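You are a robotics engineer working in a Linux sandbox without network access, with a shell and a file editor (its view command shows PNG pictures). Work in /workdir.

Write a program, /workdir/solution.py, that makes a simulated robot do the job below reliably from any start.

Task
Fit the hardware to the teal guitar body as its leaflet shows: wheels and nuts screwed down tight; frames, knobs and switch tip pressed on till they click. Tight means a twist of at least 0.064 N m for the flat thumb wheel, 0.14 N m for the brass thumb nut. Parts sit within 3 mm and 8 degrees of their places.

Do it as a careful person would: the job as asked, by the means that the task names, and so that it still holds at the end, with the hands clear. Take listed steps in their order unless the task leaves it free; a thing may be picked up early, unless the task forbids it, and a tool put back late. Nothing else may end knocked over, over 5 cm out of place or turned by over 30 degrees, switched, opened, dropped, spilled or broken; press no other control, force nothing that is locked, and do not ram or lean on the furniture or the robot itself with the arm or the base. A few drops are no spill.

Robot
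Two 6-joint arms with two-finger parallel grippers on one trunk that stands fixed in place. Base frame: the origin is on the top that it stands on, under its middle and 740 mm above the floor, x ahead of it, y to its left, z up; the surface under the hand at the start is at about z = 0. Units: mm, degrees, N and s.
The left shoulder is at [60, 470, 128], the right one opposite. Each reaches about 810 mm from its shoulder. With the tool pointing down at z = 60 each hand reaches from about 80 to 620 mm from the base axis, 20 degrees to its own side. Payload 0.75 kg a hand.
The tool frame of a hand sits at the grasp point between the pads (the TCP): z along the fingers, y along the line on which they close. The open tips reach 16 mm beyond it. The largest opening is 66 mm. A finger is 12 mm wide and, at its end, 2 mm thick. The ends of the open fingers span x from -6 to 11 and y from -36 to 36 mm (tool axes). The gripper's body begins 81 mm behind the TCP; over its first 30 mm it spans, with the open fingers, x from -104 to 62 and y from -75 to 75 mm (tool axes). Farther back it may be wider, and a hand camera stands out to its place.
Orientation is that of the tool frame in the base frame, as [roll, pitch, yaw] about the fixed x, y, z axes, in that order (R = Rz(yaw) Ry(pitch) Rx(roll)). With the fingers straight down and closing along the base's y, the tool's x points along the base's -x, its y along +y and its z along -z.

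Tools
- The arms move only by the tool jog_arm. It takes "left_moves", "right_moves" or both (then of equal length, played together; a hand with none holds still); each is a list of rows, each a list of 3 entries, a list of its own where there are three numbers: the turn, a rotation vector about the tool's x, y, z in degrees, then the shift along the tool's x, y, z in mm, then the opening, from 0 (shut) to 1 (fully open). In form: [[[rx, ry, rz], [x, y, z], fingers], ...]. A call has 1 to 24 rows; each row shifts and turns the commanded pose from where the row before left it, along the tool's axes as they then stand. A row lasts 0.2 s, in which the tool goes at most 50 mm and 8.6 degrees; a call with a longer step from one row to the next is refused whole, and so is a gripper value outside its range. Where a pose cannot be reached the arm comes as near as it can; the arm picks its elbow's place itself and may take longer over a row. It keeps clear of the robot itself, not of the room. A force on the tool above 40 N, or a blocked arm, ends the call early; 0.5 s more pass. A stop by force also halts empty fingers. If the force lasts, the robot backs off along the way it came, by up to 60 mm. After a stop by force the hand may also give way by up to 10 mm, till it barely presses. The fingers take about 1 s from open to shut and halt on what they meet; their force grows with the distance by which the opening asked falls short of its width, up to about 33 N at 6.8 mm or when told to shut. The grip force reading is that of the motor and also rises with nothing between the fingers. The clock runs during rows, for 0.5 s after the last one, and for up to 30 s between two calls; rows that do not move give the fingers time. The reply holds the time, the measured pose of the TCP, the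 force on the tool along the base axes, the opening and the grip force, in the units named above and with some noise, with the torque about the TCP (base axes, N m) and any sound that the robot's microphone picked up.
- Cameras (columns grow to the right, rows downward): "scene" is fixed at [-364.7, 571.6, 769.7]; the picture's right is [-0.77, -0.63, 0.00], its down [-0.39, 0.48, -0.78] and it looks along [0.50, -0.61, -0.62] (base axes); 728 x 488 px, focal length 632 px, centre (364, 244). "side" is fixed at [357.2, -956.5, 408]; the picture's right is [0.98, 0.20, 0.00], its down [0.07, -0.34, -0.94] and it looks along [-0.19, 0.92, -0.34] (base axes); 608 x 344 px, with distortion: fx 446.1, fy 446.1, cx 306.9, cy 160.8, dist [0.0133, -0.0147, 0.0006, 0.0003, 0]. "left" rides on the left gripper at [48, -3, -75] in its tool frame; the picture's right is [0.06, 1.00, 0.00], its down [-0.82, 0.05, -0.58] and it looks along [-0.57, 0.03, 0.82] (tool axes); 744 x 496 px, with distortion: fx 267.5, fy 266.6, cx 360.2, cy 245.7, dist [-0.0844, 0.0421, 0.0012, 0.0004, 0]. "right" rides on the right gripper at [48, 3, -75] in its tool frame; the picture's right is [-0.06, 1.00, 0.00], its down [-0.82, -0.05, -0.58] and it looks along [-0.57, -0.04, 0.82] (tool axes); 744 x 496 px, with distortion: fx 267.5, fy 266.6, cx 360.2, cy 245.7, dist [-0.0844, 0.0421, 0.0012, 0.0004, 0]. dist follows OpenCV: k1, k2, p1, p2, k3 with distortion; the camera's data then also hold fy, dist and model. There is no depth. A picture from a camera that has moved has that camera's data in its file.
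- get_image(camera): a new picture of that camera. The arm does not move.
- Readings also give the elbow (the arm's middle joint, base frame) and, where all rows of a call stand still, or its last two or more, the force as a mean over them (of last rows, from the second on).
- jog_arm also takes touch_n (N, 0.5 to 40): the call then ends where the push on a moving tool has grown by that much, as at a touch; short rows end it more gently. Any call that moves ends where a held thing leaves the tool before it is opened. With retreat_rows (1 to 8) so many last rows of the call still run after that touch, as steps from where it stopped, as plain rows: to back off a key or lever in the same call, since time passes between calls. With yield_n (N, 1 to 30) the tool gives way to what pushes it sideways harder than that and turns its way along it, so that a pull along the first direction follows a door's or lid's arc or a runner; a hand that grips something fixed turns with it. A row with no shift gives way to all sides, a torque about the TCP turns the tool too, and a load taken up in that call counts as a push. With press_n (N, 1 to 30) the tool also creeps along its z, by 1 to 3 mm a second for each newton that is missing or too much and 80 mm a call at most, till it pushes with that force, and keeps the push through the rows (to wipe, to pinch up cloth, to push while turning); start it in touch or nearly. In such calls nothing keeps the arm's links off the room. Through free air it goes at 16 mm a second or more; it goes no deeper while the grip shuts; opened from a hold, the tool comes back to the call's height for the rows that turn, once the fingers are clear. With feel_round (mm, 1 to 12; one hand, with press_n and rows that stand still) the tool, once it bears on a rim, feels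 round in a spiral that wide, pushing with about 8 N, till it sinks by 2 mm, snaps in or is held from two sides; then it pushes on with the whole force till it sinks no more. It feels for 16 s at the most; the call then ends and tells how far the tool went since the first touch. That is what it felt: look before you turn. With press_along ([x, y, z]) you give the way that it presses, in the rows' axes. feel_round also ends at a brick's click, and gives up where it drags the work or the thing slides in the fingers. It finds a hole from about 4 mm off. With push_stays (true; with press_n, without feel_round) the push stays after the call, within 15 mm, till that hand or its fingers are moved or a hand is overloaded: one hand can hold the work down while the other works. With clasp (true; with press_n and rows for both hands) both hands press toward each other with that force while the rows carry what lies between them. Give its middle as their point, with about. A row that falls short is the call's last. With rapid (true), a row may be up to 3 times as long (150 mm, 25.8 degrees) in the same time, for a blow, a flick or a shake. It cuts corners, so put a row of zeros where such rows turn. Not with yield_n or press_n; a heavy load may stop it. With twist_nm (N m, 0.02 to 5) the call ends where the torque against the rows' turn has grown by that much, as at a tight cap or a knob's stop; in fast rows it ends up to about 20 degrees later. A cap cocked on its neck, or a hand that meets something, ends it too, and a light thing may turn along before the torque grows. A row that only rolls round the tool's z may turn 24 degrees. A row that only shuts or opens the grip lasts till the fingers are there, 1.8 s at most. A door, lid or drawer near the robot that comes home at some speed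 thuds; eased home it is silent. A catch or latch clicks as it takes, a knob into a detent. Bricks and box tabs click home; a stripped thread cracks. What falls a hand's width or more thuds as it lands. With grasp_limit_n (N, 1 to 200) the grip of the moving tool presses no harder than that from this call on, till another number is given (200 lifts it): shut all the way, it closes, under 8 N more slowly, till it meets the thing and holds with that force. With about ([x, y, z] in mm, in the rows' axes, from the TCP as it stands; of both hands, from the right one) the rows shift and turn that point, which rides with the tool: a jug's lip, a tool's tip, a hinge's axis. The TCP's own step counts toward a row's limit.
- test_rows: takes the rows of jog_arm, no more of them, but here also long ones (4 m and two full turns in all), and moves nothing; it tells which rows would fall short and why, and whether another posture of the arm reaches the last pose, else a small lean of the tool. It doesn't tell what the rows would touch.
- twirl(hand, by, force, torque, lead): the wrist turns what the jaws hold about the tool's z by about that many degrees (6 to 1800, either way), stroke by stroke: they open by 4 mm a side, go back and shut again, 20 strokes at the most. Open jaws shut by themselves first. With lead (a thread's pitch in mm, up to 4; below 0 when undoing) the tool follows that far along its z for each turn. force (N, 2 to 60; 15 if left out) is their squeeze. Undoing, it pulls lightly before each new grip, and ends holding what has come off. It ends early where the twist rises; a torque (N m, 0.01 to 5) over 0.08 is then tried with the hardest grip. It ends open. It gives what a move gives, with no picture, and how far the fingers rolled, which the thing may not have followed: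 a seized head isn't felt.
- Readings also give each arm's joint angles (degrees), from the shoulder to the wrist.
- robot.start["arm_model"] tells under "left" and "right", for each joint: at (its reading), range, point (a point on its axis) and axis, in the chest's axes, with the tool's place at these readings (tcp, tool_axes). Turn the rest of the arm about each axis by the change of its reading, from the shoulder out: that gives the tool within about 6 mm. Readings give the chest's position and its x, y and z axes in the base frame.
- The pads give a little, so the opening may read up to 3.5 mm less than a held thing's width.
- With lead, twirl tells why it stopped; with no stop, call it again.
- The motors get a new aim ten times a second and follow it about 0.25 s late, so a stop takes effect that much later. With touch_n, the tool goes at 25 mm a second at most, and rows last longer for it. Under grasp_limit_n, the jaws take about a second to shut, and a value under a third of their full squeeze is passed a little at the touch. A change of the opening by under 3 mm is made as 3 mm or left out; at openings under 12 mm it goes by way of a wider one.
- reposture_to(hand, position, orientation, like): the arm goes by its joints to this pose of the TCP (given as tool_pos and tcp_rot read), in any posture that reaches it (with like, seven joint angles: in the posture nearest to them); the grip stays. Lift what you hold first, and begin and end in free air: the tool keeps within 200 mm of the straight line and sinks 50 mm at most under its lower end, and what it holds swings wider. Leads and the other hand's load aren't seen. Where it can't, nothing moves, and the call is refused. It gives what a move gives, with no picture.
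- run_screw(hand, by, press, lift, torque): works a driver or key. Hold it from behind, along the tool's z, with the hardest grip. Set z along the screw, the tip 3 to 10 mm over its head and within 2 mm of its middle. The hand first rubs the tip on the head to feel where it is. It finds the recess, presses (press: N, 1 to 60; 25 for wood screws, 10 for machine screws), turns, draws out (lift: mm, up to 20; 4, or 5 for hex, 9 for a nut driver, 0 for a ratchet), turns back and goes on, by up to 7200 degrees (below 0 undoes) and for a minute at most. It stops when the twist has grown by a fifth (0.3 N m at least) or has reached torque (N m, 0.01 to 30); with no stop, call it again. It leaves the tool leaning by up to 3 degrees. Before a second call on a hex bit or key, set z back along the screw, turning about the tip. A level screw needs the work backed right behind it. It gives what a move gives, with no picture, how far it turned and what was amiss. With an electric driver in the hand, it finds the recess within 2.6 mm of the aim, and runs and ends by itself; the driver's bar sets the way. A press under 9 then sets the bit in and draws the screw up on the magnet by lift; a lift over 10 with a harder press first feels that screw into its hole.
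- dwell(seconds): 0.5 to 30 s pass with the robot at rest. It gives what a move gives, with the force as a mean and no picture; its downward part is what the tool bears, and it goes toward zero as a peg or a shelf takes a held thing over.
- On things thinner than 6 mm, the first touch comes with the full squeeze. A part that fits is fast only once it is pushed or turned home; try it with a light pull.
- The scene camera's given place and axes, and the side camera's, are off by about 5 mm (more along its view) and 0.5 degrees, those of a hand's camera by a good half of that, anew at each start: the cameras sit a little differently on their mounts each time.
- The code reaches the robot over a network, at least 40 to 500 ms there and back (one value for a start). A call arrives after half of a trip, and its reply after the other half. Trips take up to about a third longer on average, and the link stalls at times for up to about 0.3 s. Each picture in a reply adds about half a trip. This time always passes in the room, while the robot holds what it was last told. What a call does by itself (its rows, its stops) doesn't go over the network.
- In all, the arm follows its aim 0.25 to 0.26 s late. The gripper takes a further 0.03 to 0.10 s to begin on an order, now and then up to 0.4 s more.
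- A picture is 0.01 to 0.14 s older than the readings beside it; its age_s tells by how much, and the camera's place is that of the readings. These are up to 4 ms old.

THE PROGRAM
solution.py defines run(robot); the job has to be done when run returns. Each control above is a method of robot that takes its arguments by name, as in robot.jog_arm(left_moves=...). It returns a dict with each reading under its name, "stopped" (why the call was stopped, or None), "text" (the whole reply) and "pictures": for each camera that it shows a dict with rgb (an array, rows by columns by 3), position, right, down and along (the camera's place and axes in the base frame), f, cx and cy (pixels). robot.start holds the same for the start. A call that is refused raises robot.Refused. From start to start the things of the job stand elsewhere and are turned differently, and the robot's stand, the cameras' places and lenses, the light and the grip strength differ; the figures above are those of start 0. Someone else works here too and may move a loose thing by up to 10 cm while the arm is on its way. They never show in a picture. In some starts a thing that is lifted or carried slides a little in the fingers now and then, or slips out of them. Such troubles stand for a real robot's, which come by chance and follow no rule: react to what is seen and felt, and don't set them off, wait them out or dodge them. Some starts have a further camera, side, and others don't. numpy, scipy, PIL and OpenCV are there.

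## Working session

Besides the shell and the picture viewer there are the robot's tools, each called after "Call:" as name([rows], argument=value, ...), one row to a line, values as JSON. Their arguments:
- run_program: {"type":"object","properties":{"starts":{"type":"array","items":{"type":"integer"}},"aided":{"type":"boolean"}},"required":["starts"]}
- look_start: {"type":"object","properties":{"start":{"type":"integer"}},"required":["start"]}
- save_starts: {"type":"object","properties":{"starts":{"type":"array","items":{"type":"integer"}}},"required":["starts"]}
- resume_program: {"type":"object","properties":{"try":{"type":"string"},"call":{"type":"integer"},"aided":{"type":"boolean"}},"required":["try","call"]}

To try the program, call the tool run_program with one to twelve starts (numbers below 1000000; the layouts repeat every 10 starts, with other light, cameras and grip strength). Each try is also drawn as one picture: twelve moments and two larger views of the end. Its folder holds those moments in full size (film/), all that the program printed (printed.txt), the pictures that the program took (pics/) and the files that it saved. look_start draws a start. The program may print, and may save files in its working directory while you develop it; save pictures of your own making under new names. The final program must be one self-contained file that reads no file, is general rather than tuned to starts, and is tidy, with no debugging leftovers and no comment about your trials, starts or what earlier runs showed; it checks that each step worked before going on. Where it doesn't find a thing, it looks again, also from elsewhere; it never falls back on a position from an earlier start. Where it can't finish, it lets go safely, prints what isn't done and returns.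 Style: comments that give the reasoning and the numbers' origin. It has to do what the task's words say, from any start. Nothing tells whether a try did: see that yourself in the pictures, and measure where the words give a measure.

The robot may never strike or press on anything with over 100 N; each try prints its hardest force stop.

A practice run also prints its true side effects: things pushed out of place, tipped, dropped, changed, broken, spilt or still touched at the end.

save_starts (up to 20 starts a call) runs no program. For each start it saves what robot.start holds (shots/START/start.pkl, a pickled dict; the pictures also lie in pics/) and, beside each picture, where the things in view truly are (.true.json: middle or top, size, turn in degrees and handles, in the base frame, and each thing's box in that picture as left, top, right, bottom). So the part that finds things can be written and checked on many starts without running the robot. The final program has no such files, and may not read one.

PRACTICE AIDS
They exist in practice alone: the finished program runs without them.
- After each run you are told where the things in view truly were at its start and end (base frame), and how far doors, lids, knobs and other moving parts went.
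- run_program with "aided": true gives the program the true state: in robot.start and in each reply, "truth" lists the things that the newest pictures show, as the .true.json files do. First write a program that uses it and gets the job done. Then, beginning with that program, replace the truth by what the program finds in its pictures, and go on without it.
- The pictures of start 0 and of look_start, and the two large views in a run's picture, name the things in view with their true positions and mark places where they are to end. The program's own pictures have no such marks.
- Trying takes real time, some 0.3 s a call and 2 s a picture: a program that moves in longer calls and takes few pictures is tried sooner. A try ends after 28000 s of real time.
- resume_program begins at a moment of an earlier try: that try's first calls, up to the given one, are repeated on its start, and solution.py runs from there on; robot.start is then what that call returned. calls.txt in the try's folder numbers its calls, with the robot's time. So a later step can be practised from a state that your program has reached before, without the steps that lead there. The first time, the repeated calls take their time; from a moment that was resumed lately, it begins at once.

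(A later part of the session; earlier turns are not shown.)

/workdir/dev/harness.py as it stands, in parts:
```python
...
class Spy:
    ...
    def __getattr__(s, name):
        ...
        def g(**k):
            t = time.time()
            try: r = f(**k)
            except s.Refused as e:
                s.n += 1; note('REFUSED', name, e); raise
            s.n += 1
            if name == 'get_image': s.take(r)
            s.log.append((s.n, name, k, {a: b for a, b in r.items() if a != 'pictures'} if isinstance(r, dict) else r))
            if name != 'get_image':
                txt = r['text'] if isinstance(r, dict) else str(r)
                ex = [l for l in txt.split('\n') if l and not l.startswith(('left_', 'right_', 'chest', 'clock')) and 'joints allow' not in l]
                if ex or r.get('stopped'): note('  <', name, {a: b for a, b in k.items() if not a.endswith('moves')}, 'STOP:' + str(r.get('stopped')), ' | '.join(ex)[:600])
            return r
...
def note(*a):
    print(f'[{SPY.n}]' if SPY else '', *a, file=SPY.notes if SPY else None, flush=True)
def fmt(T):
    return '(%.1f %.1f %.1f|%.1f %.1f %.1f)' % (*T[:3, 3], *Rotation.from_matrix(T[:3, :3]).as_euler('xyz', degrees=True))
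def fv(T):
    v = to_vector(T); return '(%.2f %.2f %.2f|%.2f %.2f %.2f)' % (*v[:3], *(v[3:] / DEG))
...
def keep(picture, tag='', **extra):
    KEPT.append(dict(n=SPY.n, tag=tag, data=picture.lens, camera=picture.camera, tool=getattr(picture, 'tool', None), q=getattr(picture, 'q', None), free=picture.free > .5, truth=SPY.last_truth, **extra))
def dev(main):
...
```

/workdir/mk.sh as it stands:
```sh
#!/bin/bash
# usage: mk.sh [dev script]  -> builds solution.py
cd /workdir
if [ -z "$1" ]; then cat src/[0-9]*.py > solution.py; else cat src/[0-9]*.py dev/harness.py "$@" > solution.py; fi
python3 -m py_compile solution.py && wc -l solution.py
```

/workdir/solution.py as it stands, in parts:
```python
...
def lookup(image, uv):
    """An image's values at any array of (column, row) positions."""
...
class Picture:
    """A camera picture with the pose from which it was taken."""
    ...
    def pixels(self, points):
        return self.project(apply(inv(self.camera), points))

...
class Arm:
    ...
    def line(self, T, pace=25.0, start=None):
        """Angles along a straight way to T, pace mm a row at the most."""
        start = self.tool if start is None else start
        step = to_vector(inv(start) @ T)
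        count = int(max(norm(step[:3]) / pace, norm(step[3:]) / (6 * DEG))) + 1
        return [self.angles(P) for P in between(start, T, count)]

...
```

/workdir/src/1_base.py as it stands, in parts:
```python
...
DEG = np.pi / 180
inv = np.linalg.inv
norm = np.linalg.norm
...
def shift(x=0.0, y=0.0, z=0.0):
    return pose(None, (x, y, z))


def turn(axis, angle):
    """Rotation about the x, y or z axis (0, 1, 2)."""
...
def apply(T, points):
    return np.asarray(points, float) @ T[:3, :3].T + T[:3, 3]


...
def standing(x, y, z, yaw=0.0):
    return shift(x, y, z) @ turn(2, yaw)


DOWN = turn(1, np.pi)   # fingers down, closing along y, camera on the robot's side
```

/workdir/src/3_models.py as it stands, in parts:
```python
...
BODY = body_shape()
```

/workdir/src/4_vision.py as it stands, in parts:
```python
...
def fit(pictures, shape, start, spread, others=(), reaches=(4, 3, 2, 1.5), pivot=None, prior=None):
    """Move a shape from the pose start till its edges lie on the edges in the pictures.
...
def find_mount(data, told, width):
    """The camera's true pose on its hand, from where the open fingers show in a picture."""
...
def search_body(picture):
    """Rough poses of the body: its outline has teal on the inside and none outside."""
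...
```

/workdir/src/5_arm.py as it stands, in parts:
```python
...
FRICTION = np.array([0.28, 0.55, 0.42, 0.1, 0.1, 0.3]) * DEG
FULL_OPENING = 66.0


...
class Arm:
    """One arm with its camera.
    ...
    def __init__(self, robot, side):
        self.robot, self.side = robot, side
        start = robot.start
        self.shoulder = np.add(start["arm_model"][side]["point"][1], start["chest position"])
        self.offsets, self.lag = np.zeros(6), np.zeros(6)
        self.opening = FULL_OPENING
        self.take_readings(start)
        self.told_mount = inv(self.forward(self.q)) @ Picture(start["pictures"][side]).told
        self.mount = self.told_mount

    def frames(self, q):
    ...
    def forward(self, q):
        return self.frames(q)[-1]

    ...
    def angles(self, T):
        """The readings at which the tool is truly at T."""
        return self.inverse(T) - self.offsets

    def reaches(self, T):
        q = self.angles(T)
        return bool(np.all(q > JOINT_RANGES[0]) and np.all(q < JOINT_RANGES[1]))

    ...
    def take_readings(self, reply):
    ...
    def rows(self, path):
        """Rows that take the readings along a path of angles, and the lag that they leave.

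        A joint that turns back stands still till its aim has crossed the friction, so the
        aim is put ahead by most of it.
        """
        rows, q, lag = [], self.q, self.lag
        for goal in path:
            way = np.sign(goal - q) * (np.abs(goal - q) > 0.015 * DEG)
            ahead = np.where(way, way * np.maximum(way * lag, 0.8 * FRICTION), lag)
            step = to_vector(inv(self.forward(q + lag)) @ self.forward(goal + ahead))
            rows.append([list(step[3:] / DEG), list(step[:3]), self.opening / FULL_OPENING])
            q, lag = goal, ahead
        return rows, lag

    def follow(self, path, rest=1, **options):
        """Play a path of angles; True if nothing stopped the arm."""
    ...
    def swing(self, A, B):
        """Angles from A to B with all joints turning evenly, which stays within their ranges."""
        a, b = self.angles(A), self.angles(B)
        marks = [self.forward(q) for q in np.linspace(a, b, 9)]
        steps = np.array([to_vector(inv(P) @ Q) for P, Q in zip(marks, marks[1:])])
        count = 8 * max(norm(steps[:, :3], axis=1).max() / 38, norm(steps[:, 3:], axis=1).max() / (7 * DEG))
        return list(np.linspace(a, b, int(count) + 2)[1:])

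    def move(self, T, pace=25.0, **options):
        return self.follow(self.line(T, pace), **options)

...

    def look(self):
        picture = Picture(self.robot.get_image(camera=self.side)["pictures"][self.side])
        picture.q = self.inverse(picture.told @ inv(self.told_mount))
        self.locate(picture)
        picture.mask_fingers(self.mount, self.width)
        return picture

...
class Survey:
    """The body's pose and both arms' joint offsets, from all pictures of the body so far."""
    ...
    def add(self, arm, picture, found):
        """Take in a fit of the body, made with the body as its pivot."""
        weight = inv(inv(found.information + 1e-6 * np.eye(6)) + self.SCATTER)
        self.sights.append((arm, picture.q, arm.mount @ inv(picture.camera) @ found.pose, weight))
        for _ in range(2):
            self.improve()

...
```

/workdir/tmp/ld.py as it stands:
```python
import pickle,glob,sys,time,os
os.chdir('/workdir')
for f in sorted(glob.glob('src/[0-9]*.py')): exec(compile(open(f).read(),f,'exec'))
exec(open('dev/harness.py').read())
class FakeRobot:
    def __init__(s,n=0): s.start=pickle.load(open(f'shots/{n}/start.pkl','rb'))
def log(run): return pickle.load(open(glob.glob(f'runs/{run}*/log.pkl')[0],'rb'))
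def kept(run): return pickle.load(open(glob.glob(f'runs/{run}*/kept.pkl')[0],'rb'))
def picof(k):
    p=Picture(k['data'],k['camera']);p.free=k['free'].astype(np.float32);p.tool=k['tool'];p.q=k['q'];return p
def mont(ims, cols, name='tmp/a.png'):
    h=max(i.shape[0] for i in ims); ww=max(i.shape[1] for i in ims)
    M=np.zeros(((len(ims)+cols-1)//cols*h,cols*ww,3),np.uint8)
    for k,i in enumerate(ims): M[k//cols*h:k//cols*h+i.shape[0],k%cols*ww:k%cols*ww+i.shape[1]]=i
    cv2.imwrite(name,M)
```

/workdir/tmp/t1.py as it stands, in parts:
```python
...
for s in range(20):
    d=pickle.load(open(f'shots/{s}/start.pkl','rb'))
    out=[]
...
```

```bash
cd /workdir
python3 - <<'E'
exec(open('/workdir/tmp/ld.py').read())
ims=[]
for s in range(10):
    acc=[]
    d=pickle.load(open(f'shots/{s}/start.pkl','rb'))
    p=Picture(d['pictures']['scene'])
    X,Y=np.meshgrid(np.arange(800,-100,-2.),np.arange(700,-700,-2.),indexing='ij')
    im=lookup(p.fine,p.pixels(np.dstack([X,Y,0*X])))
    im=np.ascontiguousarray((255*(im/255)**.7).astype(np.uint8)[:,:,::-1])
    for x in range(0,800,100): cv2.line(im,(0,(800-x)//2),(700,(800-x)//2),(0,255,255) if x==500 else (90,90,90),1)
    for y in range(-600,700,200): cv2.line(im,((700-y)//2,0),((700-y)//2,450),(0,255,255) if y==0 else (90,90,90),1)
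    cv2.putText(im,str(s),(5,20),0,.7,(0,255,255),2);ims.append(im)
mont(ims,3)
E
```

```text
(no output)
```

View /workdir/tmp/a.png

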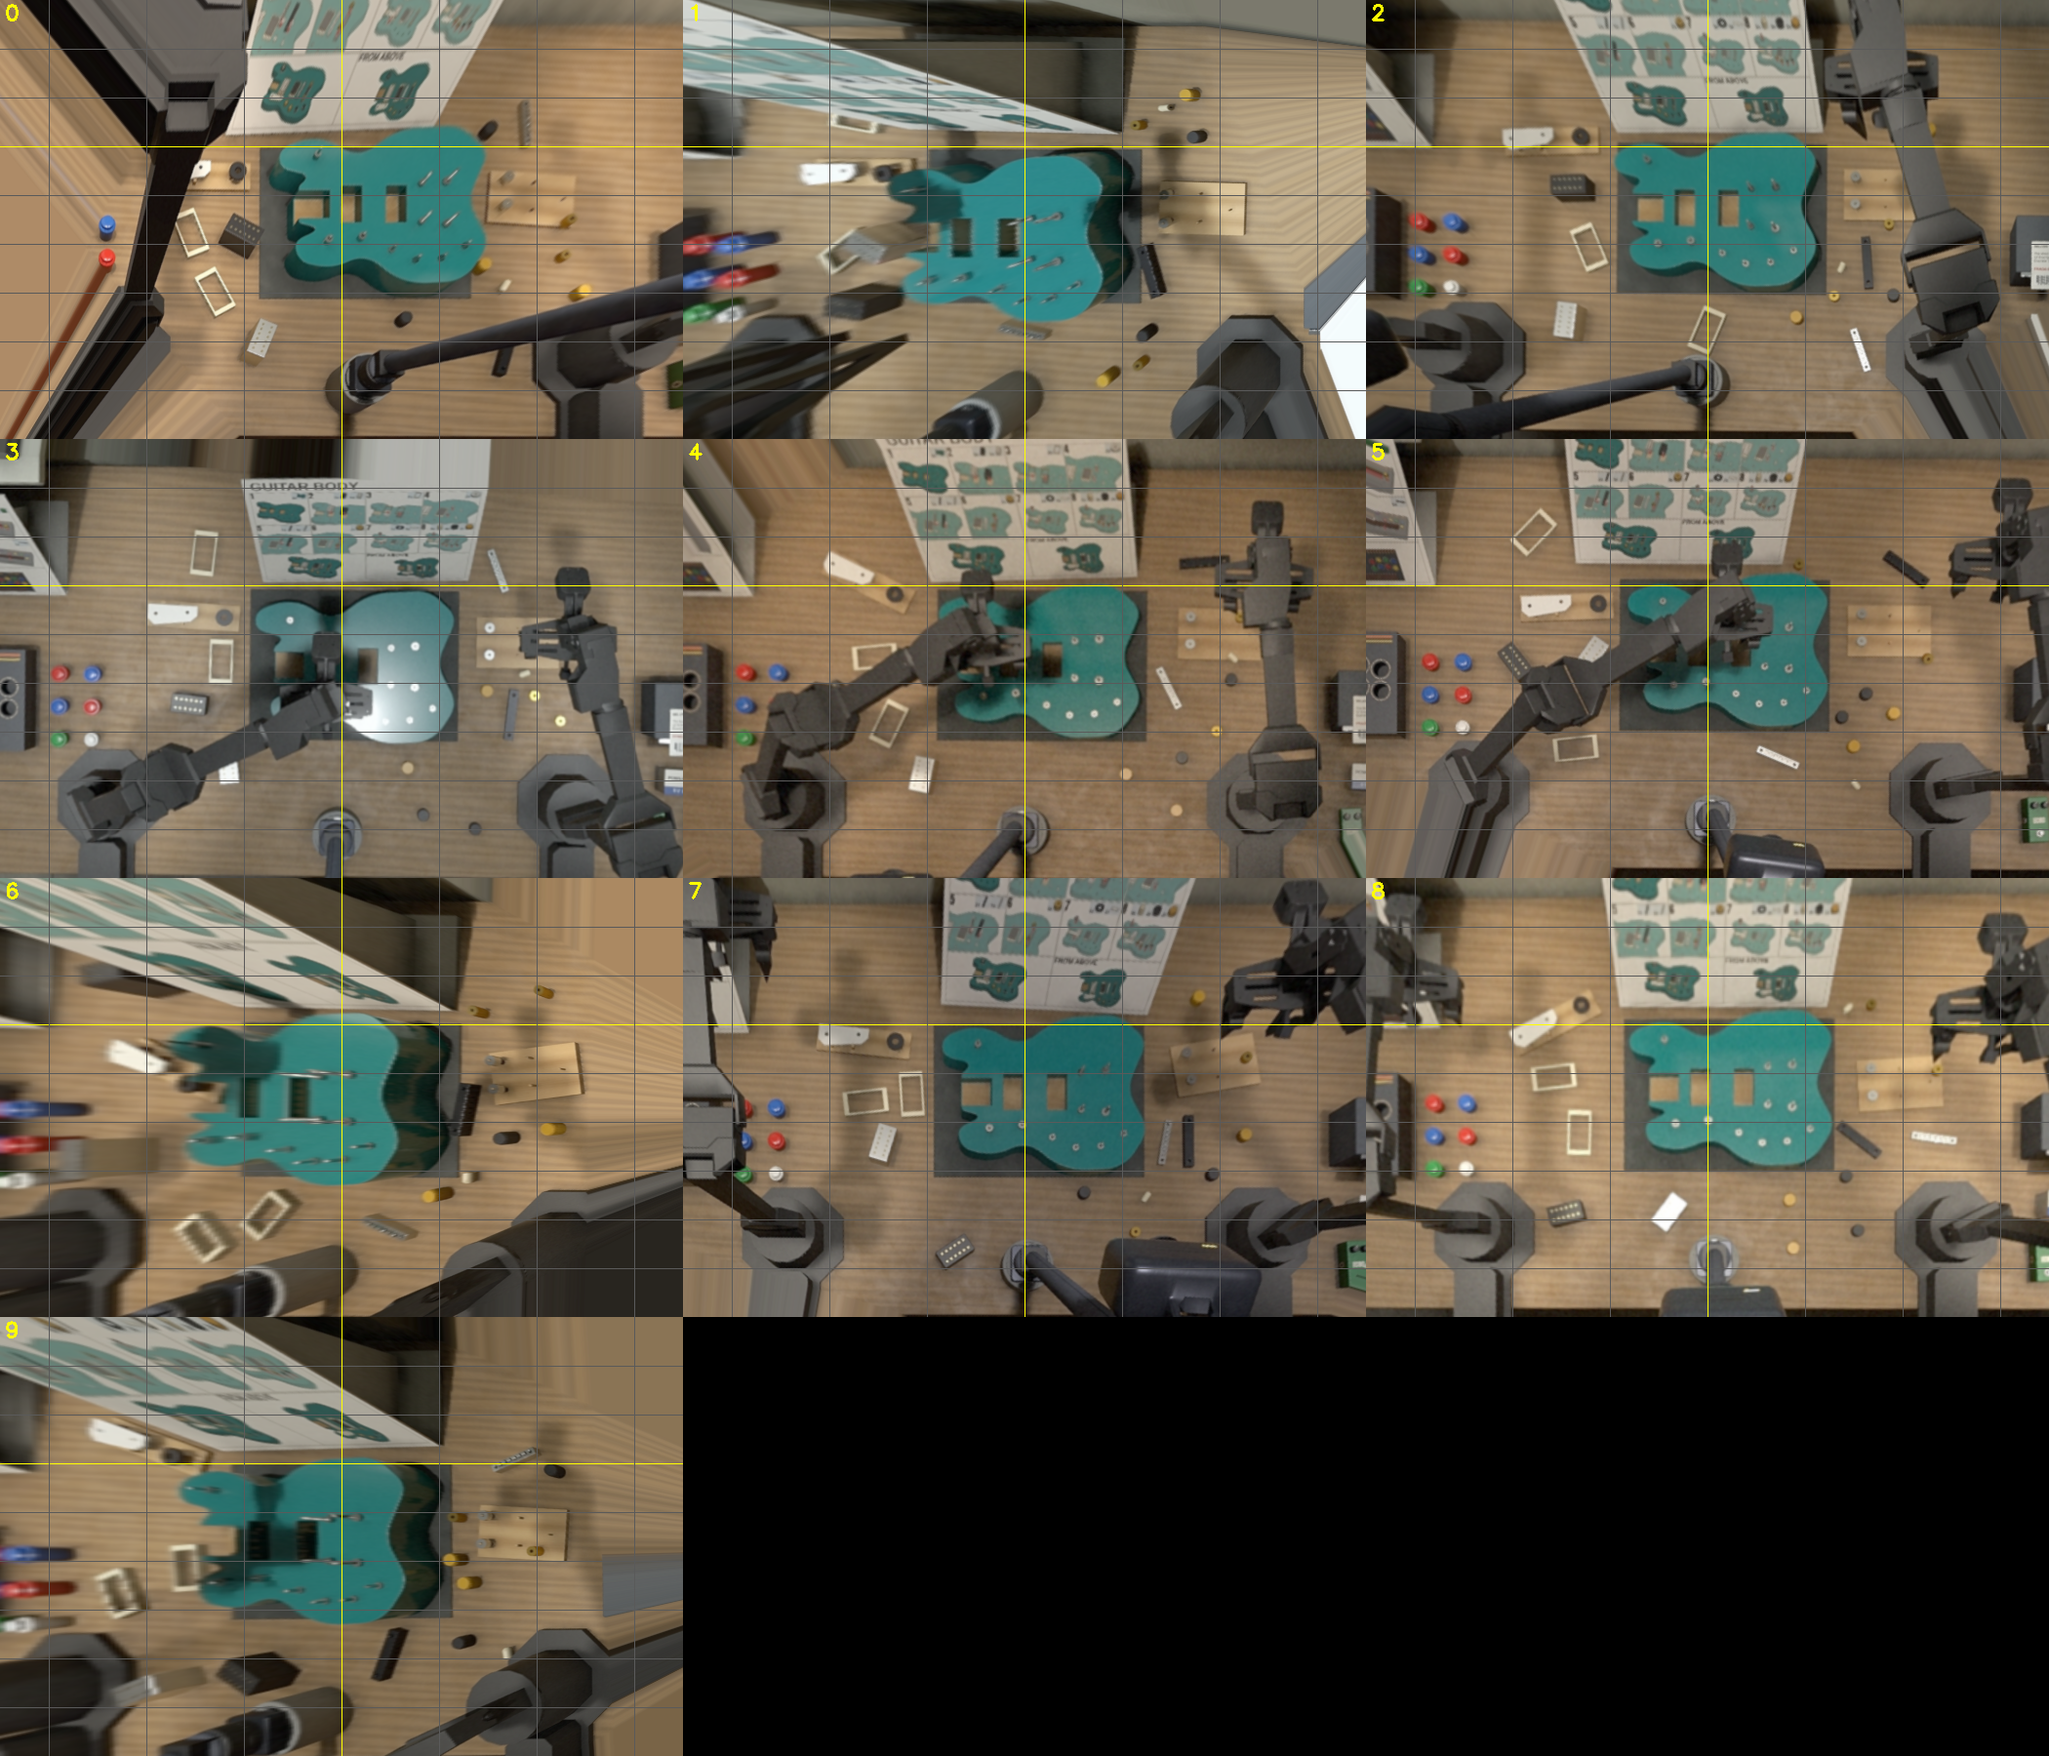

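```bash
cd /workdir && python3 - <<'E'
exec(open('/workdir/tmp/ld.py').read())
ims=[]
for s in range(20):
    R=FakeRobot(s)
    for cam in ('side','scene'):
      if cam not in R.start['pictures']: continue
      p=Picture(R.start['pictures'][cam])
      for h in('left','right'):
        T=Arm(R,h).tool
        uv=p.pixels(apply(T,[[0,0,-70]]))[0];d=norm(T[:3,3]-p.camera[:3,3]);H,W=p.fine.shape[:2]
        r=int(p.lens['f']*150/d)
        if d<800 and r*.7<uv[0]<W-r*.7 and r*.6<uv[1]<H-r*.6 and abs(p.camera[2,2])<.75:
            im=(255*(p.lens['rgb']/255)**.5).astype(np.uint8)[:,:,::-1].copy()
            k=250/r;M=np.array([[k,0,250-k*uv[0]],[0,k,250-k*uv[1]]]);im=cv2.warpAffine(im,M,(500,500),flags=cv2.INTER_CUBIC)
            for a,b,c in (((0,0,0),(50,0,0),(0,0,255)),((0,0,0),(0,50,0),(0,255,0)),((0,0,0),(0,0,-81),(255,0,0)),((62,0,-81),(-104,0,-81),(255,255,0)),((0,-75,-81),(0,75,-81),(255,255,0))):
                q=p.pixels(apply(T,[a,b]))@M[:,:2].T+M[:,2];cv2.line(im,tuple(q[0].astype(int)),tuple(q[1].astype(int)),c,1)
            cv2.putText(im,f'{s} {cam} {h}',(5,20),0,.6,(0,255,255),1);ims.append(im)
print(len(ims));mont(ims[:9],3)
E
```

```text
2
```

View /workdir/tmp/a.png

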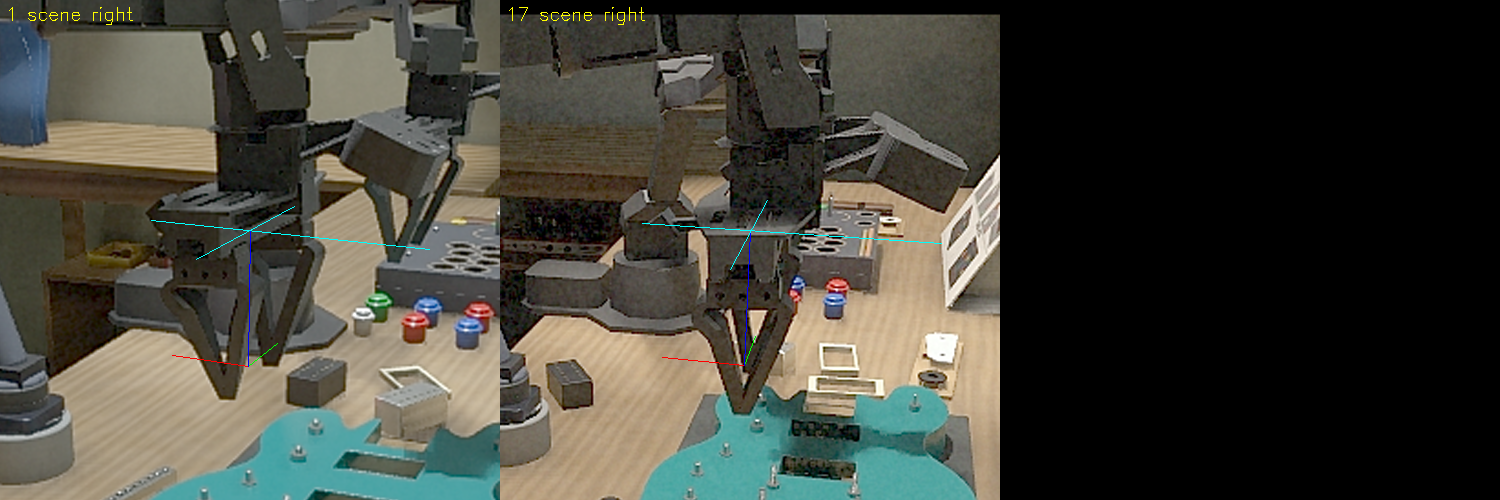

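```bash
cd /workdir && python3 - <<'E'
exec(open('/workdir/tmp/ld.py').read())
from scipy.optimize import least_squares
# corners read off the table-plane montage (x,y on z=0): foot left, foot right, top left, top right
def P(u,v,s): return np.array([800-2*(v*1800/1776-450*(s//3)),700-2*(u*2100/2072-700*(s%3)),0])
s=3;p=Picture(FakeRobot(s).start['pictures']['scene'])
C=[P(265,588,s),P(477,586,s),P(245,484,s),P(496,486,s)]
uv=p.pixels(np.array(C))
def model(x):
    T=standing(x[0],x[1],0,x[2])@turn(1,x[3]);return apply(T,[[0,x[4]/2,0],[0,-x[4]/2,0],[0,x[4]/2,x[5]],[0,-x[4]/2,x[5]]])
r=least_squares(lambda x:(p.pixels(model(x))-uv).ravel(),[510,-50,0,.4,430,300]);print(r.x,r.x[3]/DEG,r.fun,p.camera[:3,3])
for s in range(10):
    print(s,fmt(search_body(Picture(FakeRobot(s).start['pictures']['scene']))),fmt(search_body(Picture(FakeRobot(s+10).start['pictures']['scene']))))
for s,a,b in((0,(230,135),(440,128)),(1,(930,128),(1134,134)),(2,(1635,133),(1843,134)),(3,(265,588),(477,586)),(4,(938,588),(1148,583)),(5,(1593,570),(1803,570)),(6,(255,1016),(462,1022)),(7,(952,1016),(1160,1026)),(8,(1637,1018),(1848,1018)),(9,(232,1466),(446,1462))): print(s,P(*a,s),P(*b,s))
E
```

```text
[510.14 -51.14   0.     0.6  429.78 276.88] 34.22077252738002 [ 0.51  0.91  0.35 -0.97 -0.44 -0.98 -0.27  1.03] [ 388.1  -47.8 1475.2]
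0 (338.0 -72.0 42.0|0.0 0.0 2.5) (338.0 -64.0 42.0|0.0 0.0 2.5)
1 (338.0 -56.0 42.0|0.0 0.0 0.0) (338.0 -72.0 42.0|0.0 0.0 2.5)
2 (346.0 -64.0 42.0|0.0 0.0 0.0) (334.0 -52.0 42.0|0.0 0.0 2.5)
3 (346.0 -60.0 42.0|0.0 0.0 -2.5) (334.0 -64.0 42.0|0.0 0.0 5.0)
4 (334.0 -68.0 42.0|0.0 0.0 0.0) (330.0 -56.0 42.0|0.0 0.0 0.0)
5 (350.0 -64.0 42.0|0.0 0.0 0.0) (334.0 -60.0 42.0|0.0 0.0 0.0)
6 (346.0 -64.0 42.0|0.0 0.0 0.0) (342.0 -56.0 42.0|0.0 0.0 2.5)
7 (338.0 -56.0 42.0|0.0 0.0 0.0) (346.0 -72.0 42.0|0.0 0.0 0.0)
8 (354.0 -72.0 42.0|0.0 0.0 0.0) (342.0 -68.0 42.0|0.0 0.0 0.0)
9 (342.0 -44.0 42.0|0.0 0.0 0.0) (338.0 -72.0 42.0|0.0 0.0 0.0)
0 [526.35 233.78   0.  ] [ 540.54 -191.89    0.  ]
1 [540.54 214.86   0.  ] [ 528.38 -198.65    0.  ]
2 [530.41 185.81   0.  ] [ 528.38 -235.81    0.  ]
3 [508.11 162.84   0.  ] [ 512.16 -266.89    0.  ]
4 [508.11 198.65   0.  ] [ 518.24 -227.03    0.  ]
5 [544.59 270.95   0.  ] [ 544.59 -154.73    0.  ]
6 [540.54 183.11   0.  ] [ 528.38 -236.49    0.  ]
7 [540.54 170.27   0.  ] [ 520.27 -251.35    0.  ]
8 [536.49 181.76   0.  ] [ 536.49 -245.95    0.  ]
9 [528.38 229.73   0.  ] [ 536.49 -204.05    0.  ]
```

```bash
cd /workdir && python3 - <<'E'
import re
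s=open('src/5_arm.py').read()
s=s.replace('''        start = robot.start
        self.shoulder = np.add(start["arm_model"][side]["point"][1], start["chest position"])
        self.offsets, self.lag = np.zeros(6), np.zeros(6)
        self.opening = FULL_OPENING
        self.take_readings(start)
        self.told_mount = inv(self.forward(self.q)) @ Picture(start["pictures"][side]).told
        self.mount = self.told_mount
''','''        start = robot.start
        self.shoulder = np.add(start["arm_model"][side]["point"][1], start["chest position"])
        self.offsets, self.lag = np.zeros(6), np.zeros(6)
        self.opening = FULL_OPENING
        self.take_readings(robot.dwell(seconds=0.5))
        self.mount = self.told_mount = inv(self.tool) @ Picture(self.snap()).told
''')
s=s.replace('''    def look(self):
        picture = Picture(self.robot.get_image(camera=self.side)["pictures"][self.side])
''','''    def snap(self):
        return self.robot.get_image(camera=self.side)["pictures"][self.side]

    def look(self):
        picture = Picture(self.snap())
''')
s=s.replace('''        A joint that turns back stands still till its aim has crossed the friction, so the
        aim is put ahead by most of it.
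        """
        rows, q, lag = [], self.q, self.lag
        for goal in path:
            way = np.sign(goal - q) * (np.abs(goal - q) > 0.015 * DEG)
            ahead = np.where(way, way * np.maximum(way * lag, 0.8 * FRICTION), lag)
''','''        A joint that turns back stands still till its aim has crossed the friction, so the
        aim is put ahead of it; only by a part for small turns, or the arm hunts to and fro.
        """
        rows, q, lag = [], self.q, self.lag
        for goal in path:
            way = goal - q
            room = np.maximum(0.8 * FRICTION - np.sign(way) * lag, 0)
            ahead = lag + np.clip(EAGERNESS * way, -room, room)
''')
s=s.replace('''FULL_OPENING = 66.0
''','''EAGERNESS = np.array([1.5, 1.5, 1.0, 0, 0, 0])
FULL_OPENING = 66.0
''')
s=s.replace('''    def move(self, T, pace''','''    def allows(self, poses):
        """Whether the arm can pass these poses without meeting the robot itself."""
        if not all(self.reaches(T) for T in poses):
            return False
        rows, _ = self.rows([self.angles(T) for T in poses])
        return "short" not in self.robot.test_rows(**{self.side + "_moves": rows})["text"]

    def move(self, T, pace''')
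open('src/5_arm.py','w').write(s)
E
cat >> tmp/ld.py <<'E'
FakeRobot.dwell=lambda s,**k:s.start
FakeRobot.get_image=lambda s,**k:s.start
E
cat > dev/common.py <<'E'
def aim(target, yaw, distance, pitch=0):
    R = turn(2, yaw) @ turn(1, pitch) @ DOWN
    return shift(*(np.array(target) - apply(R, np.array([48, 0, -75]) + distance * np.array([-.33, 0, .944])))) @ R
def travel(arm, T, height=140):
    A = arm.tool
    up, over = shift(z=max(0, height - A[2, 3])) @ A, shift(z=max(0, height - T[2, 3])) @ T
    while not arm.reaches(up) and up[2, 3] > A[2, 3]: up = shift(z=-10) @ up
    while not arm.reaches(over) and over[2, 3] > T[2, 3]: over = shift(z=-10) @ over
    arm.follow(arm.line(up, 35) + arm.swing(up, over) + arm.line(T, 35, over))
def home(arm): travel(arm, standing(300, 400 * np.sign(arm.shoulder[1]), 200) @ DOWN)
def setup(robot, sides=('right', 'left')):
    arms = [Arm(robot, s) for s in ('left', 'right')]
    for arm in arms:
        arm.mount, sup = find_mount(robot.start['pictures'][arm.side], arm.told_mount, arm.width); note(arm.side, sup, fv(inv(arm.told_mount) @ arm.mount))
        home(arm)
    S = Survey(arms, search_body(Picture(robot.start['pictures']['scene'])))
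    for arm, sg in ((arms[1], 1), (arms[0], -1)):
        if arm.side not in sides: continue
        V = [((0, -40), 45, 260), ((0, -70), 100, 200), ((-70, -60), 0, 170), ((30, -60), 60, 150), ((-80, -90), 130, 150)] if sg > 0 else [((0, 110), 45, 260), ((0, 90), 100, 200), ((-60, 110), 0, 170), ((50, 120), 60, 150), ((-60, 100), 130, 150)]
        for i, (at, yaw, d) in enumerate(V):
            T = aim(apply(S.body, (*at, 0)), sg * yaw * DEG, d)
            if not arm.reaches(T): note('skip'); continue
            travel(arm, T, 0)
            pic = arm.look(); keep(pic, 'body')
            B = search_body(pic) if i == 0 else S.body
            f = fit([pic], BODY, B, [10, 10, 10, .07, .07, .07], reaches=(16, 12, 8, 5, 3, 2, 1.5), prior=S.body)
            note(arm.side, i, fv(inv(S.body) @ f.pose), round(f.support, 2), f.count)
            if f.support > .75: S.add(arm, pic, f)
        note('    ', fmt(S.body), arm.offsets / DEG)
        home(arm)
    return arms, S
def truths(robot):
    T = {}
    for t in robot.start['truth']: T.setdefault(t['name'], []).append(standing(*t['centre'][:2], t['foot_top_z'][0], t['yaw'] * DEG))
    return T
E
cat > dev/x3.py <<'E'
def main(robot):
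    (L, R), S = setup(robot)
    T = truths(robot)
    T['tip'] = [standing(215, -325, 0)]
    for arm, names in ((R, [('flat thumb wheel', 0), ('brass thumb nut', 0), ('gold guitar knob', 1), ('black guitar knob', 1), ('silver bridge', 0), ('black tailpiece', 0), ('tip', 0)]),
                       (L, [('silver pickup', 0), ('black pickup', 0), ('cream pickup frame', 1), ('black switch ring', 0), ('white pickguard', 0)])):
        for name, i in names:
            P = T[name][i]; k = 0
            big = name.split()[-1] in ('bridge', 'tailpiece', 'pickup', 'frame', 'pickguard')
            for yaw, pitch in ((0, 0), (50, -10), (100, 0), (140, 10), (-50, 0), (-100, -15), (-140, 0), (180, 0), (20, -25)):
                V = aim(P[:3, 3] + (0, 0, 10), yaw * DEG, 165 if big else 140, pitch * DEG)
                if not arm.allows([shift(z=40) @ V, V]): continue
                if P[0, 3] > 480 and abs(yaw) > 60 and abs(yaw) < 150: continue
                travel(arm, V, 110 if k == 0 else 85); k += 1
                keep(arm.look(), name, P=P)
            note(name, k)
        home(arm)
run = dev(main)
E
./mk.sh dev/common.py dev/x3.py
```

```text
812 solution.py
```

Call:
run_program(starts=[0], aided=true)

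```text
start 0: the program ran to its end; ended at 264 s after 239 calls; force stops 0; side effects: none; picture: runs/009_start0/film.png
truly, at the start (base frame, mm): silver pickup middle [85.0, 195.0, 17.0], turned 68.0 degrees; black pickup middle [299.0, 231.0, 17.0], turned -29.0 degrees; silver bridge middle [535.0, -346.0, 7.0], turned 93.0 degrees; black tailpiece middle [77.0, -309.0, 6.0], turned -106.0 degrees; black switch ring middle [432.0, 236.0, 16.0], turned -91.0 degrees; white pickguard middle [432.0, 341.0, 16.0], turned -91.0 degrees; cream pickup frame middle [195.0, 278.0, 5.0], turned -61.0 degrees; cream pickup frame middle [315.0, 328.0, 5.0], turned -68.0 degrees; flat thumb wheel middle [363.0, -298.0, 15.0], turned -94.0 degrees; brass thumb nut middle [266.0, -422.0, 6.0], turned -98.0 degrees; flat thumb wheel middle [418.0, -302.0, 15.0], turned -94.0 degrees; brass thumb nut middle [332.0, -426.0, 12.0], turned 137.0 degrees; gold guitar knob middle [191.0, -454.0, 8.0], turned -104.0 degrees; gold guitar knob middle [245.0, -258.0, 8.0], turned -179.0 degrees; black guitar knob middle [138.0, -103.0, 8.0], turned 57.0 degrees; black guitar knob middle [520.0, -270.0, 8.0], turned 73.0 degrees
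truly, at the end (base frame, mm): silver pickup middle [85.0, 195.0, 17.0], turned 68.0 degrees; black pickup middle [299.0, 231.0, 17.0], turned -29.0 degrees; silver bridge middle [535.0, -346.0, 7.0], turned 93.0 degrees; black tailpiece middle [77.0, -309.0, 6.0], turned -106.0 degrees; black switch ring middle [432.0, 236.0, 16.0], turned -91.0 degrees; white pickguard middle [432.0, 341.0, 16.0], turned -91.0 degrees; cream pickup frame middle [195.0, 278.0, 5.0], turned -61.0 degrees; cream pickup frame middle [315.0, 328.0, 5.0], turned -68.0 degrees; flat thumb wheel middle [363.0, -298.0, 15.0], turned -94.0 degrees; brass thumb nut middle [266.0, -422.0, 6.0], turned -98.0 degrees; flat thumb wheel middle [418.0, -302.0, 15.0], turned -94.0 degrees; brass thumb nut middle [332.0, -426.0, 12.0], turned 137.0 degrees; gold guitar knob middle [191.0, -454.0, 8.0], turned -104.0 degrees; gold guitar knob middle [245.0, -258.0, 8.0], turned -179.0 degrees; black guitar knob middle [138.0, -103.0, 8.0], turned 57.0 degrees; black guitar knob middle [520.0, -270.0, 8.0], turned 73.0 degrees
```

```bash
cd /workdir && cut -c1-200 runs/009_start0/notes.txt | grep -v "every row"
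```

```text
[4] left 0.9507042253521126 (1.21 2.25 -0.29|0.17 0.16 -0.04)
[5] right 0.9791666666666666 (-1.44 -1.32 -1.08|-0.01 -0.07 -0.06)
[8] right 0 (-1.42 20.79 1.61|1.90 1.24 -3.83) 0.97 643
[10] right 1 (0.86 0.48 -0.08|0.03 0.14 -0.04) 0.97 777
[12] right 2 (-1.10 -0.28 0.26|-0.02 -0.27 0.02) 0.96 585
[14] right 3 (0.29 -0.32 1.16|0.10 -0.03 -0.01) 0.97 519
[16] right 4 (0.66 0.59 -0.86|-0.16 0.11 0.01) 0.98 370
[16]      (341.0 -65.2 41.4|0.0 -0.0 -0.4) [ 0.   -0.58  0.87 -2.19  0.41 -0.98]
[19] left 0 (4.52 4.60 -0.30|-0.06 -1.63 1.09) 0.96 640
[21] left 1 (-0.81 -0.43 0.50|-0.02 0.05 0.06) 0.9 742
[23] left 2 (0.89 0.48 -0.10|0.07 0.11 -0.01) 0.91 499
[25] left 3 (-0.02 -0.46 -0.11|0.02 -0.06 0.01) 0.89 474
[27] left 4 (-0.38 0.02 0.57|-0.07 0.06 -0.03) 0.86 410
[27]      (337.6 -61.6 41.2|-0.0 -0.0 0.1) [ 0.3   0.65 -1.18 -1.29  1.36  0.87]
[41]   < test_rows {} STOP:None right hand would fall short: row 1, 2 (row 1: joint 6 at its end (1 is at the shoulder); short by 31.0 mm and 96.0 degrees; another posture of the arm reaches the last 
[42]   < test_rows {} STOP:None right hand would fall short: row 1, 2 (row 1: joint 6 at its end (1 is at the shoulder); short by 18.0 mm and 46.0 degrees; another posture of the arm reaches the last 
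[49] flat thumb wheel 6
[62]   < test_rows {} STOP:None right hand would fall short: row 1, 2 (row 1: joint 6 at its end (1 is at the shoulder); short by 32.0 mm and 111.0 degrees; another posture of the arm reaches the last
[63]   < test_rows {} STOP:None right hand would fall short: row 1, 2 (row 1: joint 6 at its end (1 is at the shoulder); short by 21.0 mm and 57.0 degrees; another posture of the arm reaches the last 
[64]   < test_rows {} STOP:None right hand would fall short: row 1, 2 (row 1: joint 6 at its end (1 is at the shoulder); short by 16.0 mm and 26.0 degrees; another posture of the arm reaches the last 
[71] brass thumb nut 6
[84]   < test_rows {} STOP:None right hand would fall short: row 1, 2 (row 1: joint 6 at its end (1 is at the shoulder); short by 24.0 mm and 76.0 degrees; another posture of the arm reaches the last 
[85]   < test_rows {} STOP:None right hand would fall short: row 1, 2 (row 1: joint 6 at its end (1 is at the shoulder); short by 11.0 mm and 27.0 degrees; another posture of the arm reaches the last 
[92] gold guitar knob 6
[106]   < test_rows {} STOP:None right hand would fall short: row 1, 2 (row 1: joint 6 at its end (1 is at the shoulder); short by 11.0 mm and 28.0 degrees; another posture of the arm reaches the last
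[109] black guitar knob 4
[123]   < test_rows {} STOP:None right hand would fall short: row 1, 2 (row 1: joint 6 at its end (1 is at the shoulder); short by 6.0 mm and 19.0 degrees; another posture of the arm reaches the last 
[126] silver bridge 4
[127]   < test_rows {} STOP:None right hand would fall short: row 1, 2 (row 1: the arm would meet the robot's body; short by 36.0 mm and 3.0 degrees; no clear posture reaches the last pose from here; 
[128]   < test_rows {} STOP:None right hand would fall short: row 1, 2 (row 1: the arm would meet the robot's body; short by 55.0 mm and 4.0 degrees; no clear posture reaches the last pose from here; 
[129]   < test_rows {} STOP:None right hand would fall short: row 1, 2 (row 1: the arm would meet the robot's body; short by 22.0 mm and 4.0 degrees; no clear posture reaches the last pose from here; 
[130]   < test_rows {} STOP:None right hand would fall short: row 1, 2 (row 1: the arm would meet the robot's body; short by 56.0 mm and 16.0 degrees; no clear posture reaches the last pose from here;
[131]   < test_rows {} STOP:None right hand would fall short: row 1, 2 (row 1: the arm would meet the robot's body; short by 35.0 mm and 6.0 degrees; no clear posture reaches the last pose from here; 
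[132]   < test_rows {} STOP:None right hand would fall short: row 1, 2 (row 1: joint 6 at its end (1 is at the shoulder); short by 86.0 mm and 31.0 degrees; no clear posture reaches the last pose from
[133]   < test_rows {} STOP:None right hand would fall short: row 1, 2 (row 1: the arm would meet the robot's body; short by 15.0 mm and 6.0 degrees; no clear posture reaches the last pose from here; 
[134]   < test_rows {} STOP:None right hand would fall short: row 1, 2 (row 1: the arm would meet the robot's body; short by 129.0 mm and 1.0 degrees; no clear posture reaches the last pose from here)
[134] black tailpiece 0
[147]   < test_rows {} STOP:None right hand would fall short: row 1, 2 (row 1: joint 6 at its end (1 is at the shoulder); short by 25.0 mm and 80.0 degrees; another posture of the arm reaches the last
[148]   < test_rows {} STOP:None right hand would fall short: row 1, 2 (row 1: joint 6 at its end (1 is at the shoulder); short by 12.0 mm and 31.0 degrees; another posture of the arm reaches the last
[155] tip 6
[157]   < test_rows {} STOP:None left hand would fall short: row 1, 2 (row 1: the arm would meet the robot's body; short by 58.0 mm and 0.0 degrees; no clear posture reaches the last pose from here; i
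[158]   < test_rows {} STOP:None left hand would fall short: row 1, 2 (row 1: the arm would meet the robot's body; short by 98.0 mm and 16.0 degrees; no clear posture reaches the last pose from here; 
[159]   < test_rows {} STOP:None left hand would fall short: row 1, 2 (row 1: joint 6 at its end (1 is at the shoulder); short by 84.0 mm and 38.0 degrees; no clear posture reaches the last pose from 
[160]   < test_rows {} STOP:None left hand would fall short: row 1, 2 (row 1: the arm would meet the robot's body; short by 53.0 mm and 9.0 degrees; no clear posture reaches the last pose from here; i
[161]   < test_rows {} STOP:None left hand would fall short: row 1, 2 (row 1: the arm would meet the robot's body; short by 17.0 mm and 6.0 degrees; no clear posture reaches the last pose from here; i
[162]   < test_rows {} STOP:None left hand would fall short: row 1, 2 (row 1: the arm would meet the robot's body; short by 42.0 mm and 19.0 degrees; no clear posture reaches the last pose from here; 
[163]   < test_rows {} STOP:None left hand would fall short: row 1, 2 (row 1: the arm would meet the robot's body; short by 43.0 mm and 26.0 degrees; no clear posture reaches the last pose from here; 
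[164]   < test_rows {} STOP:None left hand would fall short: row 1, 2 (row 1: the arm would meet the robot's body; short by 152.0 mm and 13.0 degrees; no clear posture reaches the last pose from here)
[164] silver pickup 0
[187]   < test_rows {} STOP:None left hand would fall short: row 1, 2 (row 1: joint 6 at its end (1 is at the shoulder); short by 37.0 mm and 107.0 degrees; another posture of the arm reaches the last
[187] black pickup 7
[188]   < test_rows {} STOP:None left hand would fall short: row 1, 2 (row 1: joint 6 at its end (1 is at the shoulder); short by 88.0 mm and 141.0 degrees; another posture of the arm reaches the last
[189]   < test_rows {} STOP:None left hand would fall short: row 1, 2 (row 1: joint 6 at its end (1 is at the shoulder); short by 66.0 mm and 89.0 degrees; another posture of the arm reaches the last 
[190]   < test_rows {} STOP:None left hand would fall short: row 1, 2 (row 1: joint 6 at its end (1 is at the shoulder); short by 60.0 mm and 45.0 degrees; another posture of the arm reaches the last 
[191]   < test_rows {} STOP:None left hand would fall short: row 1, 2 (row 1: joint 6 at its end (1 is at the shoulder); short by 30.0 mm and 10.0 degrees; another posture of the arm reaches the last 
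[204]   < test_rows {} STOP:None left hand would fall short: row 1, 2 (row 1: joint 6 at its end (1 is at the shoulder); short by 43.0 mm and 124.0 degrees; another posture of the arm reaches the last
[204] cream pickup frame 4
[205]   < test_rows {} STOP:None left hand would fall short: row 1, 2 (row 1: joint 6 at its end (1 is at the shoulder); short by 129.0 mm and 153.0 degrees; another posture of the arm reaches the las
[206]   < test_rows {} STOP:None left hand would fall short: row 1, 2 (row 1: joint 6 at its end (1 is at the shoulder); short by 115.0 mm and 100.0 degrees; another posture of the arm reaches the las
[207]   < test_rows {} STOP:None left hand would fall short: row 1, 2 (row 1: joint 6 at its end (1 is at the shoulder); short by 98.0 mm and 53.0 degrees; another posture of the arm reaches the last 
[220]   < test_rows {} STOP:None left hand would fall short: row 1, 2 (row 1: joint 6 at its end (1 is at the shoulder); short by 35.0 mm and 124.0 degrees; another posture of the arm reaches the last
[220] black switch ring 4
[221]   < test_rows {} STOP:None left hand would fall short: row 1, 2 (row 1: joint 6 at its end (1 is at the shoulder); short by 108.0 mm and 152.0 degrees; another posture of the arm reaches the las
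[222]   < test_rows {} STOP:None left hand would fall short: row 1, 2 (row 1: joint 6 at its end (1 is at the shoulder); short by 89.0 mm and 101.0 degrees; another posture of the arm reaches the last
[223]   < test_rows {} STOP:None left hand would fall short: row 1, 2 (row 1: joint 6 at its end (1 is at the shoulder); short by 84.0 mm and 54.0 degrees; another posture of the arm reaches the last 
[224]   < test_rows {} STOP:None left hand would fall short: row 1, 2 (row 1: joint 6 at its end (1 is at the shoulder); short by 61.0 mm and 19.0 degrees; another posture of the arm reaches the last 
[237]   < test_rows {} STOP:None left hand would fall short: row 1, 2 (row 1: joint 6 at its end (1 is at the shoulder); short by 51.0 mm and 141.0 degrees; another posture of the arm reaches the last
[237] white pickguard 4
[239] real 96 cpu 2
```

```bash
cd /workdir && grep "robot's body" runs/009_start0/notes.txt | cut -c1-420 | head -12; cat > dev/x4.py <<'E'
def main(robot):
    R = Arm(robot, 'right'); L = Arm(robot, 'left'); home(R); home(L)
    out = {}
    for yaw in (0, 90, 180):
      for z in (18, 110):
        lines = []
        for x in range(260, -41, -30):
            s = ''
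            for y in range(100, -501, -40):
                T = standing(x, y, z, yaw * DEG) @ DOWN
                if not R.reaches(T): s += '-'; continue
                a, b = R.q, R.angles(T); m = R.q.copy(); m[5] = b[5]
                rows, _ = R.rows([(a + m) / 2, m, b])
                t = robot._r.test_rows(right_moves=rows)['text']; out[yaw, z, x, y] = t
                s += '.' if 'short' not in t else '#' if 'no clear posture' in t else '+'
            lines.append('%4d ' % x + s)
        note(yaw, z, '\n' + '\n'.join(lines))
    pickle.dump(out, open('map.pkl', 'wb'))
run = dev(main)
E
./mk.sh dev/common.py dev/x4.py
```

```text
[127]   < test_rows {} STOP:None right hand would fall short: row 1, 2 (row 1: the arm would meet the robot's body; short by 36.0 mm and 3.0 degrees; no clear posture reaches the last pose from here; it does with the tool turned by [-10.0, 11.0, 0.0] degrees about the base axes)
[128]   < test_rows {} STOP:None right hand would fall short: row 1, 2 (row 1: the arm would meet the robot's body; short by 55.0 mm and 4.0 degrees; no clear posture reaches the last pose from here; it does with the tool turned by [-1.0, 15.0, 2.0] degrees about the base axes)
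[129]   < test_rows {} STOP:None right hand would fall short: row 1, 2 (row 1: the arm would meet the robot's body; short by 22.0 mm and 4.0 degrees; no clear posture reaches the last pose from here; it does with the tool turned by [-12.0, 9.0, 0.0] degrees about the base axes)
[130]   < test_rows {} STOP:None right hand would fall short: row 1, 2 (row 1: the arm would meet the robot's body; short by 56.0 mm and 16.0 degrees; no clear posture reaches the last pose from here; it does with the tool turned by [-1.0, 30.0, -4.0] degrees about the base axes)
[131]   < test_rows {} STOP:None right hand would fall short: row 1, 2 (row 1: the arm would meet the robot's body; short by 35.0 mm and 6.0 degrees; no clear posture reaches the last pose from here; it does with the tool turned by [-9.0, 12.0, 0.0] degrees about the base axes)
[133]   < test_rows {} STOP:None right hand would fall short: row 1, 2 (row 1: the arm would meet the robot's body; short by 15.0 mm and 6.0 degrees; no clear posture reaches the last pose from here; it does with the tool turned by [-10.0, 11.0, 0.0] degrees about the base axes)
[134]   < test_rows {} STOP:None right hand would fall short: row 1, 2 (row 1: the arm would meet the robot's body; short by 129.0 mm and 1.0 degrees; no clear posture reaches the last pose from here)
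[157]   < test_rows {} STOP:None left hand would fall short: row 1, 2 (row 1: the arm would meet the robot's body; short by 58.0 mm and 0.0 degrees; no clear posture reaches the last pose from here; it does with the tool turned by [0.0, 15.0, 0.0] degrees about the base axes)
[158]   < test_rows {} STOP:None left hand would fall short: row 1, 2 (row 1: the arm would meet the robot's body; short by 98.0 mm and 16.0 degrees; no clear posture reaches the last pose from here; it does with the tool turned by [-3.0, 30.0, 3.0] degrees about the base axes)
[160]   < test_rows {} STOP:None left hand would fall short: row 1, 2 (row 1: the arm would meet the robot's body; short by 53.0 mm and 9.0 degrees; no clear posture reaches the last pose from here; it does with the tool turned by [-10.0, 11.0, 0.0] degrees about the base axes)
[161]   < test_rows {} STOP:None left hand would fall short: row 1, 2 (row 1: the arm would meet the robot's body; short by 17.0 mm and 6.0 degrees; no clear posture reaches the last pose from here; it does with the tool turned by [2.0, 14.0, -4.0] degrees about the base axes)
[162]   < test_rows {} STOP:None left hand would fall short: row 1, 2 (row 1: the arm would meet the robot's body; short by 42.0 mm and 19.0 degrees; no clear posture reaches the last pose from here; it does with the tool turned by [-10.0, 11.0, 0.0] degrees about the base axes)
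813 solution.py
```

Call:
run_program(starts=[0], aided=true)

```text
start 0: the program ran to its end; ended at 170 s after 1015 calls; force stops 0; side effects: none; picture: runs/010_start0/film.png
truly, at the start (base frame, mm): silver pickup middle [85.0, 195.0, 17.0], turned 68.0 degrees; black pickup middle [299.0, 231.0, 17.0], turned -29.0 degrees; silver bridge middle [535.0, -346.0, 7.0], turned 93.0 degrees; black tailpiece middle [77.0, -309.0, 6.0], turned -106.0 degrees; black switch ring middle [432.0, 236.0, 16.0], turned -91.0 degrees; white pickguard middle [432.0, 341.0, 16.0], turned -91.0 degrees; cream pickup frame middle [195.0, 278.0, 5.0], turned -61.0 degrees; cream pickup frame middle [315.0, 328.0, 5.0], turned -68.0 degrees; flat thumb wheel middle [363.0, -298.0, 15.0], turned -94.0 degrees; brass thumb nut middle [266.0, -422.0, 6.0], turned -98.0 degrees; flat thumb wheel middle [418.0, -302.0, 15.0], turned -94.0 degrees; brass thumb nut middle [332.0, -426.0, 12.0], turned 137.0 degrees; gold guitar knob middle [191.0, -454.0, 8.0], turned -104.0 degrees; gold guitar knob middle [245.0, -258.0, 8.0], turned -179.0 degrees; black guitar knob middle [138.0, -103.0, 8.0], turned 57.0 degrees; black guitar knob middle [520.0, -270.0, 8.0], turned 73.0 degrees
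truly, at the end (base frame, mm): silver pickup middle [85.0, 195.0, 17.0], turned 68.0 degrees; black pickup middle [299.0, 231.0, 17.0], turned -29.0 degrees; silver bridge middle [535.0, -346.0, 7.0], turned 93.0 degrees; black tailpiece middle [77.0, -309.0, 6.0], turned -106.0 degrees; black switch ring middle [432.0, 236.0, 16.0], turned -91.0 degrees; white pickguard middle [432.0, 341.0, 16.0], turned -91.0 degrees; cream pickup frame middle [195.0, 278.0, 5.0], turned -61.0 degrees; cream pickup frame middle [315.0, 328.0, 5.0], turned -68.0 degrees; flat thumb wheel middle [363.0, -298.0, 15.0], turned -94.0 degrees; brass thumb nut middle [266.0, -422.0, 6.0], turned -98.0 degrees; flat thumb wheel middle [418.0, -302.0, 15.0], turned -94.0 degrees; brass thumb nut middle [332.0, -426.0, 12.0], turned 137.0 degrees; gold guitar knob middle [191.0, -454.0, 8.0], turned -104.0 degrees; gold guitar knob middle [245.0, -258.0, 8.0], turned -179.0 degrees; black guitar knob middle [138.0, -103.0, 8.0], turned 57.0 degrees; black guitar knob middle [520.0, -270.0, 8.0], turned 73.0 degrees
```

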